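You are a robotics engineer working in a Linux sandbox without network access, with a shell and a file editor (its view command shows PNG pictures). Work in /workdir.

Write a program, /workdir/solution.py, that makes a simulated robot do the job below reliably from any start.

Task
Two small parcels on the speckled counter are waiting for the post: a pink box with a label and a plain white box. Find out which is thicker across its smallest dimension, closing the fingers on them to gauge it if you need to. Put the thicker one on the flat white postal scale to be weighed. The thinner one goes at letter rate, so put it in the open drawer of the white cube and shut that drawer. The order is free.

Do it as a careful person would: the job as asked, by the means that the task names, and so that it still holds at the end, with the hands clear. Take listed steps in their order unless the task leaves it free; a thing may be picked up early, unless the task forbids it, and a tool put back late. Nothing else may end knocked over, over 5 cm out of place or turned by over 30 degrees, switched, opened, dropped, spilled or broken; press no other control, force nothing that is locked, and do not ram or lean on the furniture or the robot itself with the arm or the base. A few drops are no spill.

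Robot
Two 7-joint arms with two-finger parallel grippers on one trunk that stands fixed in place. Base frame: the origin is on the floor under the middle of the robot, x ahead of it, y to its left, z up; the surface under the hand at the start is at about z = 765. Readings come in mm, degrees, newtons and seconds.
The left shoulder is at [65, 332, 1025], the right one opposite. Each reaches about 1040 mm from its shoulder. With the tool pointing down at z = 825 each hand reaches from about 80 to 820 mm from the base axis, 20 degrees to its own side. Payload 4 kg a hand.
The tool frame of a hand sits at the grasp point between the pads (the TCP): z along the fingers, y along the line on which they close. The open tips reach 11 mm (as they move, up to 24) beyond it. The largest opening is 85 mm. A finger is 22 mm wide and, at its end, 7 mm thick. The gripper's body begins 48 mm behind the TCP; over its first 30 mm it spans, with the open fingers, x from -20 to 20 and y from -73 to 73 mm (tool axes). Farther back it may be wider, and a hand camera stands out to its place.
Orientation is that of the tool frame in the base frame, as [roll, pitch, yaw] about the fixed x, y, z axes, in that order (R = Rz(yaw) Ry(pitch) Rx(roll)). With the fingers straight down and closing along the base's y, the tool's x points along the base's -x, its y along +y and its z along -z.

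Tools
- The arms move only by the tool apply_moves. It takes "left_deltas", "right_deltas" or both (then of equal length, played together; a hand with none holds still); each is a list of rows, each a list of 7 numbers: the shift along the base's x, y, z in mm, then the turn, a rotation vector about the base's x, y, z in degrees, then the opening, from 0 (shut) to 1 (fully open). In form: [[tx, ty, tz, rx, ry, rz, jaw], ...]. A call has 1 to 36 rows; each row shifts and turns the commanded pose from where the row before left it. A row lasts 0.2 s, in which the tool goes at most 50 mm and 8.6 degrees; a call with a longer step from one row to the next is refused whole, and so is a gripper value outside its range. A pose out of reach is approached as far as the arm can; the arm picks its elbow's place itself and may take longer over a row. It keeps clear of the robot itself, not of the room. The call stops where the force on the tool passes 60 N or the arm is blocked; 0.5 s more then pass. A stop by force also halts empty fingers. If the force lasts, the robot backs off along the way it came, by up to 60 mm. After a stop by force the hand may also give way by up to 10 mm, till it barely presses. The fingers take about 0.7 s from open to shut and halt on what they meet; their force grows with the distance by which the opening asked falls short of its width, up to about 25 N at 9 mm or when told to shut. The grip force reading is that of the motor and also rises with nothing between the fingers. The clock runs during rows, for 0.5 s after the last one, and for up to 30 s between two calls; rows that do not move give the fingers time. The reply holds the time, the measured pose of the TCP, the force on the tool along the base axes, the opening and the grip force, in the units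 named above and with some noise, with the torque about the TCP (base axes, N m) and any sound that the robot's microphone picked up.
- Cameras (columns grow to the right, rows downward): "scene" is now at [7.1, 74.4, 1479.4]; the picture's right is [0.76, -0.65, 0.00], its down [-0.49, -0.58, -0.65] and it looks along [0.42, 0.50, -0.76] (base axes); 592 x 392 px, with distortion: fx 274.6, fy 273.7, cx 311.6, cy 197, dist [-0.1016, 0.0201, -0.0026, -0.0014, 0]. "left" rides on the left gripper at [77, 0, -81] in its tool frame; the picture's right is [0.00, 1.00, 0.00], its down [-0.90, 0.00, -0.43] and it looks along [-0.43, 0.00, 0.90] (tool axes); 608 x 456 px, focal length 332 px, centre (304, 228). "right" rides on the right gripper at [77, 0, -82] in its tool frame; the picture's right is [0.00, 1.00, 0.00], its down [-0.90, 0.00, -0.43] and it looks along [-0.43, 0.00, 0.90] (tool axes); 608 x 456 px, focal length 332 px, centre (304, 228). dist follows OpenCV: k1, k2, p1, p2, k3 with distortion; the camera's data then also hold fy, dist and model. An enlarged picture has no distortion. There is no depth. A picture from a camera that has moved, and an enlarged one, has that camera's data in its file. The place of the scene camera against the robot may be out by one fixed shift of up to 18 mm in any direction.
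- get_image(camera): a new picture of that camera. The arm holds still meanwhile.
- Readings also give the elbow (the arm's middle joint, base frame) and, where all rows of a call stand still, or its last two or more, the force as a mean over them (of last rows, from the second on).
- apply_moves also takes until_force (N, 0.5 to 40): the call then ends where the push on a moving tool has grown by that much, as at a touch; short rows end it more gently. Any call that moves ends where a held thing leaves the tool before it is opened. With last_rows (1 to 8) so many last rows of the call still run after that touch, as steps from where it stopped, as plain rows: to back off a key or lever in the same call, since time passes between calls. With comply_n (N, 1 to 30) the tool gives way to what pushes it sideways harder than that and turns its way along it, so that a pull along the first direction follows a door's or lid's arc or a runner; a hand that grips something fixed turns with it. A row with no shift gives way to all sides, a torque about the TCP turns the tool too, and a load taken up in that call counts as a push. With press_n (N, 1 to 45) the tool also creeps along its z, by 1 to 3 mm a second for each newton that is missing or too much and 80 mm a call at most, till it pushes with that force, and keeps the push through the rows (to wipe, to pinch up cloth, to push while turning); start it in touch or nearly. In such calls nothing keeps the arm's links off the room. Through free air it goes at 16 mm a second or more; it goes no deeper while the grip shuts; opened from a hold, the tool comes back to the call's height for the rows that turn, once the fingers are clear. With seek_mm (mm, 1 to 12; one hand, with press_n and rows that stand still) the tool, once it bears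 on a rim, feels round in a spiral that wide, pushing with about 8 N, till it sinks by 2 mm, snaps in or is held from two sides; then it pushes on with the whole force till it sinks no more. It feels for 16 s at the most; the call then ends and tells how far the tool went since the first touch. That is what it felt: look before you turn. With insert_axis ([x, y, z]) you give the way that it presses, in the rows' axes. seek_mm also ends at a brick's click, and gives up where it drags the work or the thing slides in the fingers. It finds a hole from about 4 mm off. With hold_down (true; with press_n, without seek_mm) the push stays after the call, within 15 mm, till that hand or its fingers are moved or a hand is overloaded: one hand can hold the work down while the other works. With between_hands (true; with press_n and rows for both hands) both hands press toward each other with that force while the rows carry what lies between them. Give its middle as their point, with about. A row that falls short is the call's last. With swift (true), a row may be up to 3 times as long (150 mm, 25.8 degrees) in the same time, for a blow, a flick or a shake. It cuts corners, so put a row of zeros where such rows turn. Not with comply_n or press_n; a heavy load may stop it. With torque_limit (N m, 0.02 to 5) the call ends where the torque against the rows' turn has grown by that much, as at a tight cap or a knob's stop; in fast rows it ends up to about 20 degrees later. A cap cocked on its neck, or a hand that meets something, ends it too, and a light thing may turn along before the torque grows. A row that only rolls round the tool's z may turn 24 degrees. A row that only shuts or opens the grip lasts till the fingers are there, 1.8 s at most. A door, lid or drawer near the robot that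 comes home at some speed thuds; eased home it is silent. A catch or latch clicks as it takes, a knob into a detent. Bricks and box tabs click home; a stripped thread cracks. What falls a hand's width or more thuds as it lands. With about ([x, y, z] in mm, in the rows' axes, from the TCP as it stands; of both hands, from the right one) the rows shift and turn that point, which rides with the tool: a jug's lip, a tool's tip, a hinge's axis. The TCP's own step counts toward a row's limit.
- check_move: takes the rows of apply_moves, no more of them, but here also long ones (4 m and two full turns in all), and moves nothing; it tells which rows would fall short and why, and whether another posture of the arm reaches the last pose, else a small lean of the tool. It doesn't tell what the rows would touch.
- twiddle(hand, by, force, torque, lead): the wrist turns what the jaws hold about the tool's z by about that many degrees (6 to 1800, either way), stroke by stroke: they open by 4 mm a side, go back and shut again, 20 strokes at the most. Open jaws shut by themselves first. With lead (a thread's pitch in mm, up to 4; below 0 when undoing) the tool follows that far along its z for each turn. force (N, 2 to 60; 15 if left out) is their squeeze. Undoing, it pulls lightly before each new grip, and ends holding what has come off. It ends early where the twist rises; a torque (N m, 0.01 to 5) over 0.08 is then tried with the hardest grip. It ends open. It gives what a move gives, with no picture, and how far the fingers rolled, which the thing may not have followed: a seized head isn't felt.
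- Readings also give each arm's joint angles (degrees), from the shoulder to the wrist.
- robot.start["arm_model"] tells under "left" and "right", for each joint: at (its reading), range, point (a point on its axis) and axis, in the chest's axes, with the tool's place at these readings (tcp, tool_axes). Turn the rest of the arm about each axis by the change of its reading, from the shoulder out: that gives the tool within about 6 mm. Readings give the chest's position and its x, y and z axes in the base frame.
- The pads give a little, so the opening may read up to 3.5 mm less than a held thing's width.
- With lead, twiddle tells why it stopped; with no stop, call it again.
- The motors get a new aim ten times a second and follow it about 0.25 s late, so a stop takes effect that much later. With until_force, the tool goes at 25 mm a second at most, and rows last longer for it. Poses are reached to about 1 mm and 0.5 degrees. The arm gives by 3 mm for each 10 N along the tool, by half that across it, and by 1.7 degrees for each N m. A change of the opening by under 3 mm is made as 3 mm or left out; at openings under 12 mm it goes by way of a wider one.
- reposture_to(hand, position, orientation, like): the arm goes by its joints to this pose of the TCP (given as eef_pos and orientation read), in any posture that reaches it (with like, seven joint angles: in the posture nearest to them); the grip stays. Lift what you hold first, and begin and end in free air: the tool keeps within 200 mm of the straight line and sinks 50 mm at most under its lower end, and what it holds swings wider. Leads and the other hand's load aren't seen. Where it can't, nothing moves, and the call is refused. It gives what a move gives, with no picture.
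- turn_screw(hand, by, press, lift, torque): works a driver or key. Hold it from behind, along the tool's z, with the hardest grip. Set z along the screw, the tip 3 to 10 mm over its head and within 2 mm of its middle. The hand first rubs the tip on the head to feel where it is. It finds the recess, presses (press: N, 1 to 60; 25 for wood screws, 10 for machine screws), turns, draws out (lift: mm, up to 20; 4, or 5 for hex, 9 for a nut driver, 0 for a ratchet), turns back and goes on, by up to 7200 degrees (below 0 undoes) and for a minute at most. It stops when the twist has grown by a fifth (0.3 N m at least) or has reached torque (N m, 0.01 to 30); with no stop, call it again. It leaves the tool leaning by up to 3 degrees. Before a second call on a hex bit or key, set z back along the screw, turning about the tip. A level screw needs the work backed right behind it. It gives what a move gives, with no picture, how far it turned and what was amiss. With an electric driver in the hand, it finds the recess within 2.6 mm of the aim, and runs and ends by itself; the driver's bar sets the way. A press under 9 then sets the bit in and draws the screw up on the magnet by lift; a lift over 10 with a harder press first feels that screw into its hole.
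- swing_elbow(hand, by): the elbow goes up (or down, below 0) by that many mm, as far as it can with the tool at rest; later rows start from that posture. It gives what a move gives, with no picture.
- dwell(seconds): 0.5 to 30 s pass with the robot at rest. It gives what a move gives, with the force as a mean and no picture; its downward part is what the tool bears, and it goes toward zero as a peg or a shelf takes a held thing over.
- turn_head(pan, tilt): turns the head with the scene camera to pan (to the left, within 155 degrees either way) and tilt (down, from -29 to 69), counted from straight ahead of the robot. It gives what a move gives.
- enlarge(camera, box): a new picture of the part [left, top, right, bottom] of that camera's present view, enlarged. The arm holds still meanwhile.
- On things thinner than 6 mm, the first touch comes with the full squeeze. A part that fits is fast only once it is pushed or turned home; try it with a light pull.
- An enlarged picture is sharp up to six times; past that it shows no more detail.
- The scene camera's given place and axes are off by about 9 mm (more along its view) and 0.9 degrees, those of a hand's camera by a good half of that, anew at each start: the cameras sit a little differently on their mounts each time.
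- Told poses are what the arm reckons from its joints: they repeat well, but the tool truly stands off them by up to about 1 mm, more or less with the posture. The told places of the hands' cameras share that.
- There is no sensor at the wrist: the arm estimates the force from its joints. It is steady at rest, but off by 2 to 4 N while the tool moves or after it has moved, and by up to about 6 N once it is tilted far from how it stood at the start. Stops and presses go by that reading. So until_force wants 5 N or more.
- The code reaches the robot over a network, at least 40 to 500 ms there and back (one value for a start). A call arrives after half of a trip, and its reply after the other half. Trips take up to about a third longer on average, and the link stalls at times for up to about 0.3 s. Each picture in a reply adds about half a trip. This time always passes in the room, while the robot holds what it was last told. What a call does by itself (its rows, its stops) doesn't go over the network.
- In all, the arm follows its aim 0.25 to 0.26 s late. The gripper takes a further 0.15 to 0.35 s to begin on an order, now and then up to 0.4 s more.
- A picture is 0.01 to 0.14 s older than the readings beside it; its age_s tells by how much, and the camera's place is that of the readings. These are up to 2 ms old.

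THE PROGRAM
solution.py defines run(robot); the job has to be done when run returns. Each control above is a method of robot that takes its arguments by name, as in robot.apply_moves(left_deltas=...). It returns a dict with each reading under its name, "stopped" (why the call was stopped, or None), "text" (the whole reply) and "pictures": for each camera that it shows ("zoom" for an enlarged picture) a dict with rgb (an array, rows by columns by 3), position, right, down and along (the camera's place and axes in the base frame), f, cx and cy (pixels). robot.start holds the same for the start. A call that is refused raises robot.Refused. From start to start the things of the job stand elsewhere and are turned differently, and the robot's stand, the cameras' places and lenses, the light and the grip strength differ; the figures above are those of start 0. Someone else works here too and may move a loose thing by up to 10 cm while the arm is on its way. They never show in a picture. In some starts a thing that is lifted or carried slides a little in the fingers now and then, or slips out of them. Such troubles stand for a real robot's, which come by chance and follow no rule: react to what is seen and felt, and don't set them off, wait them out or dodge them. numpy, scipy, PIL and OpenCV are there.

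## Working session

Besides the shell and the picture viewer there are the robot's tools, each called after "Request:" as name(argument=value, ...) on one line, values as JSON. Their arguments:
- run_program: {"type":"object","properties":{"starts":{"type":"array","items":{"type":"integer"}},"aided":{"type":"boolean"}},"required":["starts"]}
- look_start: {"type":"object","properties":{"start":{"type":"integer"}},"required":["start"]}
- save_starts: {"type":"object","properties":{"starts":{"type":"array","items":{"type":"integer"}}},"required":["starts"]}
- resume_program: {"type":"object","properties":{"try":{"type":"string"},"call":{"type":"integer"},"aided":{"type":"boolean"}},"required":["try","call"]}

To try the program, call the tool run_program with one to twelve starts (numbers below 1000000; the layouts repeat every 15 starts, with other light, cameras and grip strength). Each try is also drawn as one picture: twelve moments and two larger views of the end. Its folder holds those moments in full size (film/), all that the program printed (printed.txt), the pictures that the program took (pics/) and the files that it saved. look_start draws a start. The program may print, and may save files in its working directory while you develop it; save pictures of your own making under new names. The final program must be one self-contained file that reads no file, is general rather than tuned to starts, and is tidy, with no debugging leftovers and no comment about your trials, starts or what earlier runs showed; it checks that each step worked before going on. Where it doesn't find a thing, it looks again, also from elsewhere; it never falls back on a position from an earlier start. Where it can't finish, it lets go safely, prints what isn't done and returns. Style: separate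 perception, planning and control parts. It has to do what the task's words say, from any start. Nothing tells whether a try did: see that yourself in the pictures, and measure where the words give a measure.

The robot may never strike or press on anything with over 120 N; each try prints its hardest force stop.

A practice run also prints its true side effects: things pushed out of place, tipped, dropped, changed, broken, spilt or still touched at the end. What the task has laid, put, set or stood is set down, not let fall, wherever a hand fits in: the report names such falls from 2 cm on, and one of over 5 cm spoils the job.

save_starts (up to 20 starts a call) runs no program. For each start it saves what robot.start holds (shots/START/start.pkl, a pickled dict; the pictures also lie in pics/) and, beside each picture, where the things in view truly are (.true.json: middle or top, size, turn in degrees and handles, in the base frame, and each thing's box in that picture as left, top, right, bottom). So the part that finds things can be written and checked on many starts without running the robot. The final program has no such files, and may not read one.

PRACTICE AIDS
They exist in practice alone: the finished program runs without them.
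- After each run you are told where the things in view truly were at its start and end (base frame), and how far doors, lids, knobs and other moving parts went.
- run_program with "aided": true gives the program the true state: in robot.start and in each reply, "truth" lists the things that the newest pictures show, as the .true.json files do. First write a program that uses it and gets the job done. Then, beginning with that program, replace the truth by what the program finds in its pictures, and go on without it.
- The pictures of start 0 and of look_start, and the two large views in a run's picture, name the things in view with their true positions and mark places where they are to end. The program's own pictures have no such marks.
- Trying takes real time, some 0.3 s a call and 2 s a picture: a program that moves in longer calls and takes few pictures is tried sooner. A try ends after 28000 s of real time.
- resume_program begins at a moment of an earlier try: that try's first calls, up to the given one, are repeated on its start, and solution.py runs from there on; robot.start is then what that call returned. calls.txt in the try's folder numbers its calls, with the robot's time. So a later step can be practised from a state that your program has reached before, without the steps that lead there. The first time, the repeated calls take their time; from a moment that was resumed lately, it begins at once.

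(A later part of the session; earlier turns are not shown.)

View /workdir/viz/mask.png

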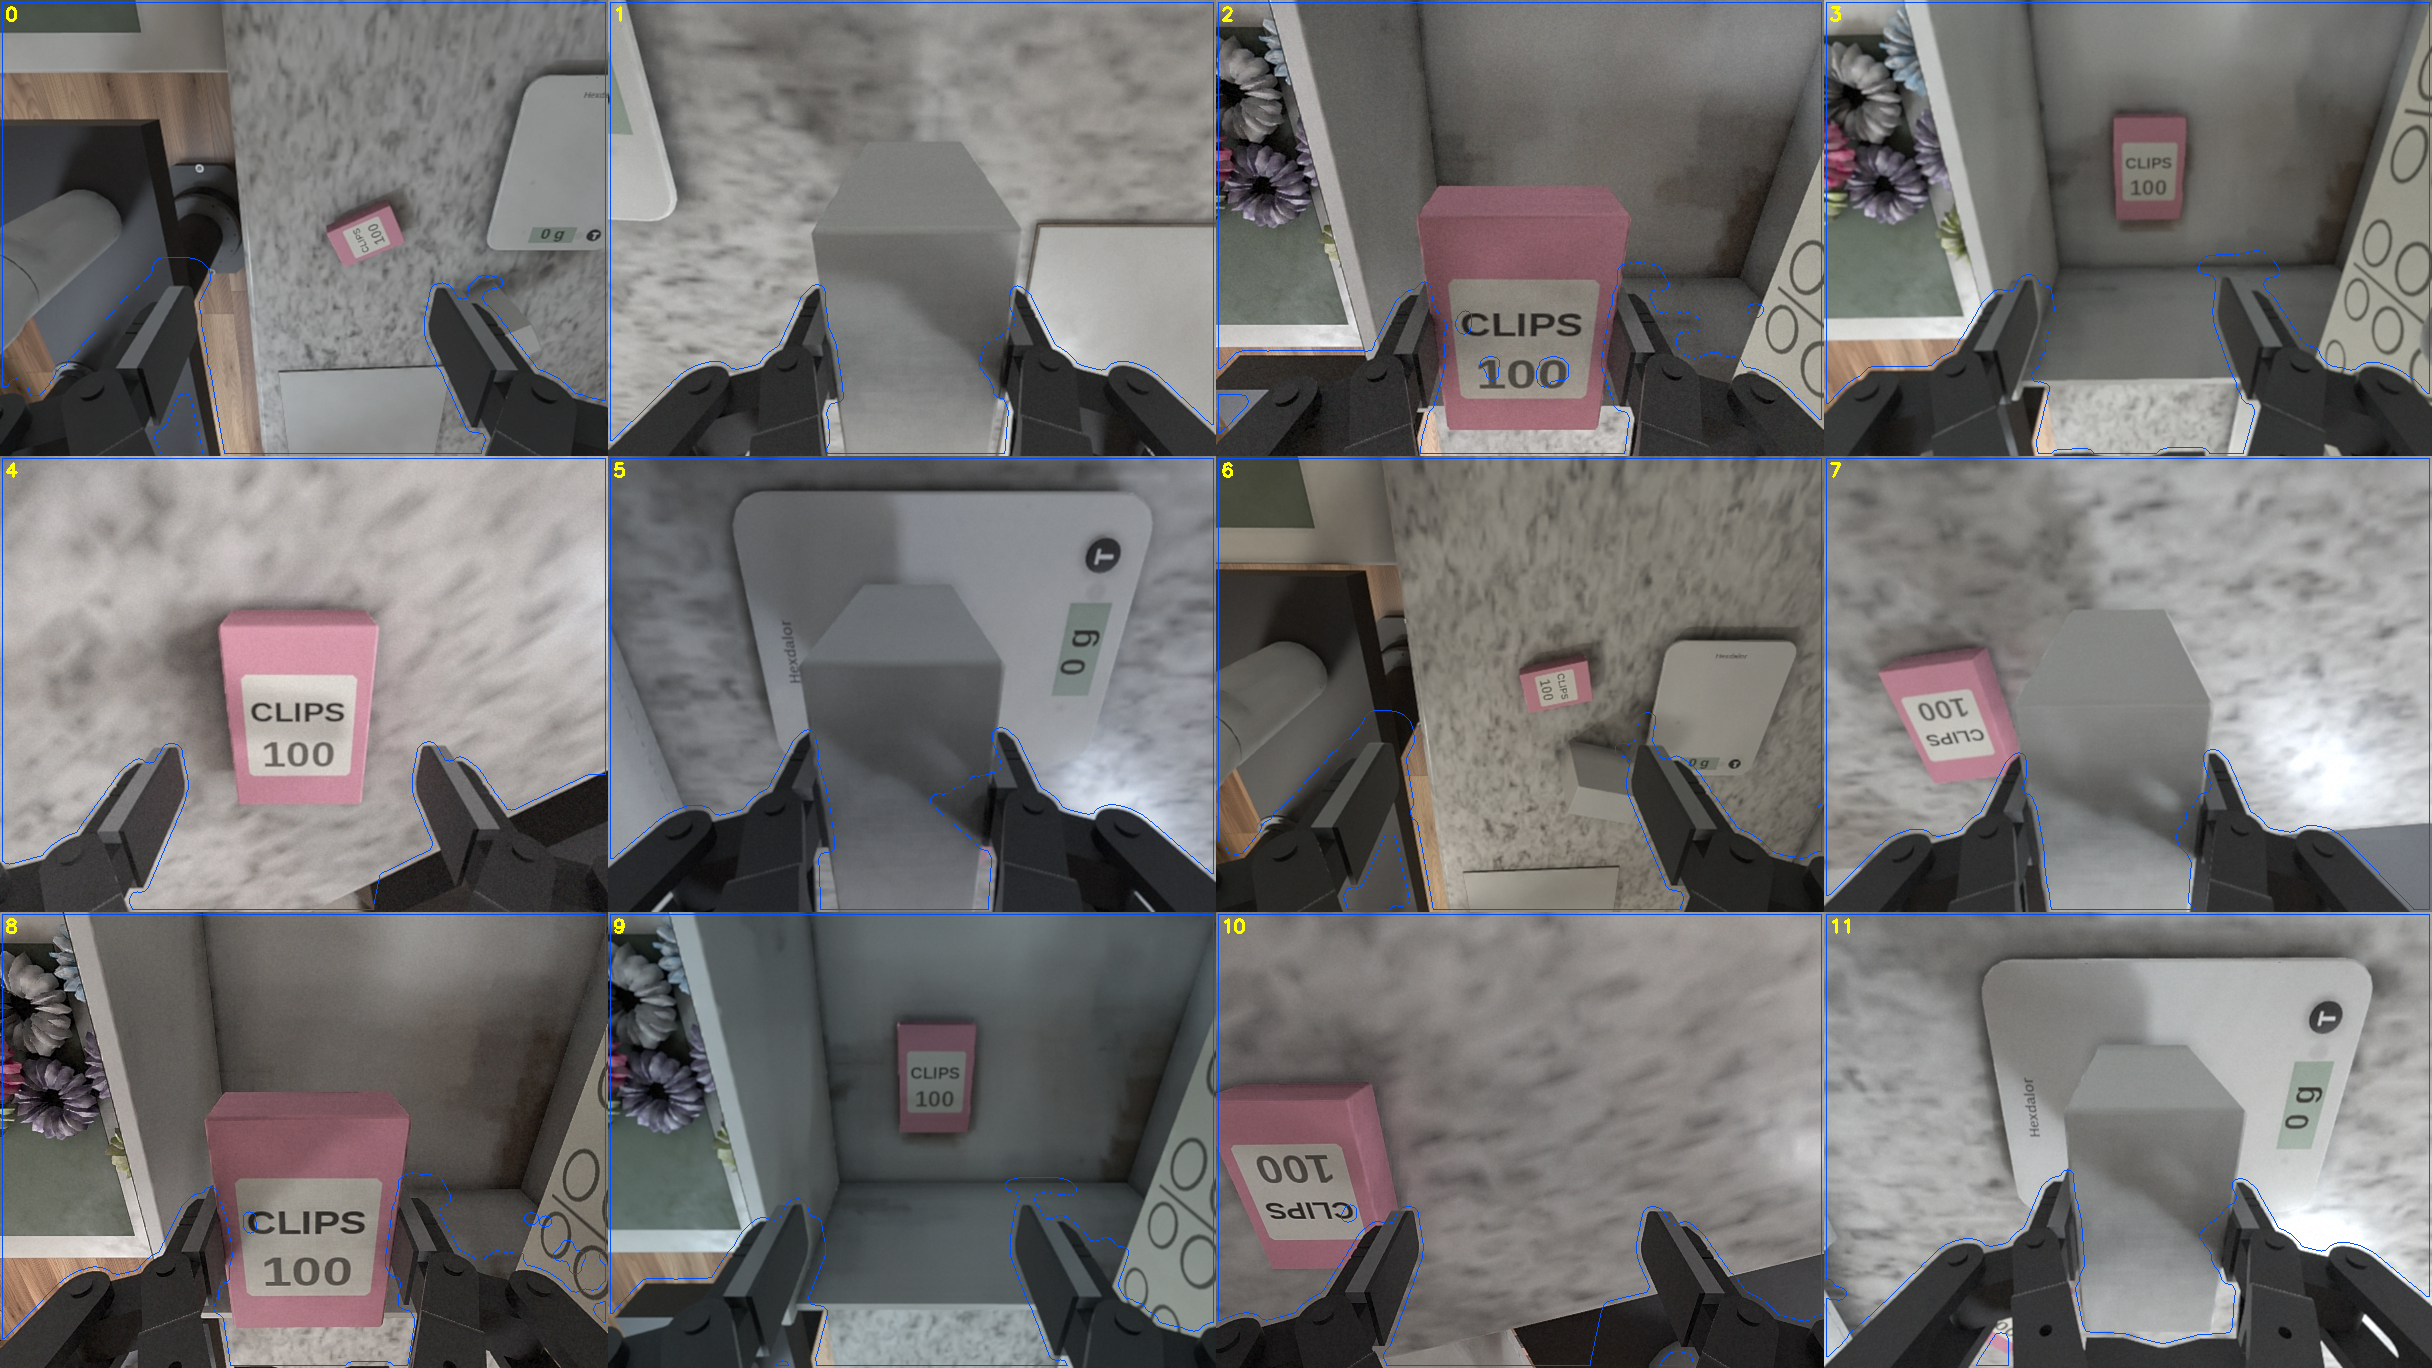

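```bash
cd /workdir && grep -nE "^(down|near|shut|lift|carry|set|open|SLIP|MOVED)" runs/007_start13/out.txt | sed -E 's/\[[- 0-9]+\] elb \[[- 0-9]+\]//' | cut -c1-210; echo; grep -hE "^(near|shut|lift)" runs/007_start{1,3,4,6,7,8}/out.txt | awk '{print $1, $(NF-1), $NF}' | paste - - - - - - | cut -c1-200; grep -h "left the tool" runs/007*/out.txt | sed -E 's/\[[- 0-9]+\] elb \[[- 0-9]+\]//' | cut -c1-260
```

```text
16:down 38.3 [507.3, 109.0, 848.9]  F [0.0, -1.1, 1.0] w 85.1 0.1  
17:near 39.6 [507.5, 109.2, 849.2]  F [0.1, -0.6, 0.2] w 53.2 0.0  
18:shut 40.9 [507.7, 109.4, 849.8]  F [-0.7, -1.5, 0.0] w 48.7 14.1  
19:lift 42.6 [507.4, 109.5, 894.4]  F [-0.4, 1.1, -1.8] w 48.7 14.2  
20:carry 46.4 [660.3, 326.3, 894.4]  F [-0.3, 0.2, -1.0] w 48.7 14.5  
21:set 50.5 [660.9, 326.6, 867.9]  F [-0.7, -0.1, -0.6] w 48.7 14.1 stopped in row 17 (left hand): the force on the tool changed by as much as was asked; the commanded pose now lies on the row's line, as far al
22:open 51.8 [660.2, 326.3, 867.4]  F [-0.2, -1.2, -1.2] w 85.1 0.1  
27:MOVED late [443. 455. 777.] {'name': 'clip box', 'centre': [470.0, 399.0, 777.0], 'size': [60.0, 90.0, 25.0], 'yaw': 137.0, 'tilt': 0, 'foot_top_z': [765.0, 790.0]}
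31:down 63.8 [470.5, 398.9, 786.4]  F [-0.9, -1.1, -0.2] w 85.1 0.0  
32:near 65.1 [470.7, 398.8, 787.1]  F [-0.8, -0.1, -0.5] w 63.3 0.1  
33:shut 66.3 [470.6, 398.9, 787.3]  F [-1.3, -1.6, 2.1] w 59.1 11.9  
34:lift 68.2 [471.1, 399.2, 847.6]  F [-1.0, -0.1, -2.6] w 58.8 0.0  
35:carry 68.8 [466.9, 399.4, 849.9]  F [0.1, -0.5, -1.3] w 56.0 0.0 stopped in row 1 (left hand): the held thing left the tool; the commanded pose is now the measured one {'stopped in row 1 (left hand)': 'the h
39:SLIPPED [466.9 399.4 849.9] {'name': 'clip box', 'centre': [471.0, 400.0, 777.0], 'size': [60.0, 90.0, 25.0], 'yaw': 137.0, 'tilt': 0, 'foot_top_z': [765.0, 790.0]}
43:down 85.1 [471.0, 400.5, 787.6]  F [0.0, 0.1, 0.5] w 84.8 0.0  
44:near 86.3 [471.0, 400.4, 787.6]  F [-0.9, 0.0, 0.1] w 62.7 0.1  
45:shut 87.6 [471.2, 400.1, 787.9]  F [-1.6, 0.1, -1.2] w 59.1 12.9  
46:lift 90.0 [471.6, 400.4, 847.5]  F [-0.7, -1.2, -0.8] w 58.8 12.1  
47:carry 91.7 [393.0, 399.9, 900.8]  F [-0.1, 0.9, -1.3] w 58.8 12.3  
48:carry 94.4 [363.3, 583.1, 984.6]  F [-0.5, -2.2, -1.4] w 58.8 11.7  
49:carry 97.9 [357.4, 846.4, 984.1]  F [-1.4, -1.6, -1.5] w 58.8 12.2  
52:set 108.4 [376.7, 848.4, 815.2]  F [-0.2, -0.5, 1.0] w 59.1 12.5 stopped in row 11 (left hand): the force on the tool changed by as much as was asked; the commanded pose now lies on the row's line, as far al
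53:open 109.7 [376.7, 848.4, 815.2]  F [-0.1, -0.5, 0.8] w 72.5 0.2  

near 53.3 0.0	shut 49.3 10.6	lift 49.3 10.8	near 63.4 0.1	shut 59.8 8.8	lift 59.0 9.8
near 63.4 0.0	shut 59.0 10.1	lift 59.0 10.3	near 63.4 0.0	shut 59.8 8.6	lift 59.8 7.9
near 53.2 0.0	shut 49.2 9.9	lift 49.2 9.8	near 63.3 0.0	shut 59.3 10.3	lift 59.3 10.4
near 53.1 0.0	shut 49.2 13.2	lift 48.8 13.6	near 63.4 0.0	shut 59.1 13.7	lift 59.1 13.4
near 53.2 0.1	shut 49.2 8.8	lift 49.2 7.8	near 63.2 0.1	shut 59.2 8.5	lift 59.2 8.6
near 63.2 0.0	shut 59.2 9.3	lift 59.2 7.7	near 63.2 0.1	shut 59.2 8.3	lift 59.2 8.0
near 53.2 0.0	shut 49.2 12.9	lift 49.2 13.3	near 63.3 0.0	shut 59.3 13.5	lift 59.3 13.5
near 53.1 0.0	shut 49.1 10.6	lift 49.1 9.9	near 63.2 0.1	shut 59.2 10.4	lift 59.2 10.4
near 63.2 0.2	shut 59.2 11.0	lift 59.2 9.8			
carry 82.9 [363.0, 527.9, 980.6]  F [-0.5, -0.5, -0.8] w 55.4 0.0 stopped in row 10 (left hand): the held thing left the tool; the commanded pose is now the measured one {'heard': 'thud', 'stopped in row 10 (left hand)': 'the held thing left the tool; the comm
carry 115.5 [361.8, 532.7, 983.8]  F [-0.6, -0.5, 0.1] w 55.1 0.1 stopped in row 28 (left hand): the held thing left the tool; the commanded pose is now the measured one {'heard': 'thud', 'stopped in row 28 (left hand)': 'the held thing left the tool; the comm
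carry 53.8 [491.6, 417.2, 894.1]  F [0.0, -2.0, 0.1] w 46.4 0.0 stopped in row 7 (left hand): the held thing left the tool; the commanded pose is now the measured one {'stopped in row 7 (left hand)': 'the held thing left the tool; the commanded pose is now the
carry 81.0 [506.4, 432.1, 895.1]  F [-2.1, -2.4, -0.2] w 46.4 0.0 stopped in row 5 (left hand): the held thing left the tool; the commanded pose is now the measured one {'stopped in row 5 (left hand)': 'the held thing left the tool; the commanded pose is now t
carry 68.8 [466.9, 399.4, 849.9]  F [0.1, -0.5, -1.3] w 56.0 0.0 stopped in row 1 (left hand): the held thing left the tool; the commanded pose is now the measured one {'stopped in row 1 (left hand)': 'the held thing left the tool; the commanded pose is now th
carry 79.0 [361.8, 576.4, 984.4]  F [1.7, 0.0, 1.6] w 56.4 0.0 stopped in row 6 (left hand): the held thing left the tool; the commanded pose is now the measured one {'heard': 'thud', 'stopped in row 6 (left hand)': 'the held thing left the tool; the commanded
carry 102.1 [364.0, 487.8, 936.2]  F [0.5, 1.0, -0.3] w 55.2 0.0 stopped in row 12 (left hand): the held thing left the tool; the commanded pose is now the measured one {'heard': 'thud', 'stopped in row 12 (left hand)': 'the held thing left the tool; the comma
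carry 130.8 [361.3, 567.3, 984.9]  F [3.2, 0.1, -0.3] w 56.4 0.1 stopped in row 5 (left hand): the held thing left the tool; the commanded pose is now the measured one {'heard': 'thud', 'stopped in row 5 (left hand)': 'the held thing left the tool; the command
carry 80.9 [342.9, 523.1, 899.8]  F [-0.3, -1.8, -1.3] w 55.2 0.1 stopped in row 5 (left hand): the held thing left the tool; the commanded pose is now the measured one {'heard': 'thud', 'stopped in row 5 (left hand)': 'the held thing left the tool; the comman
```

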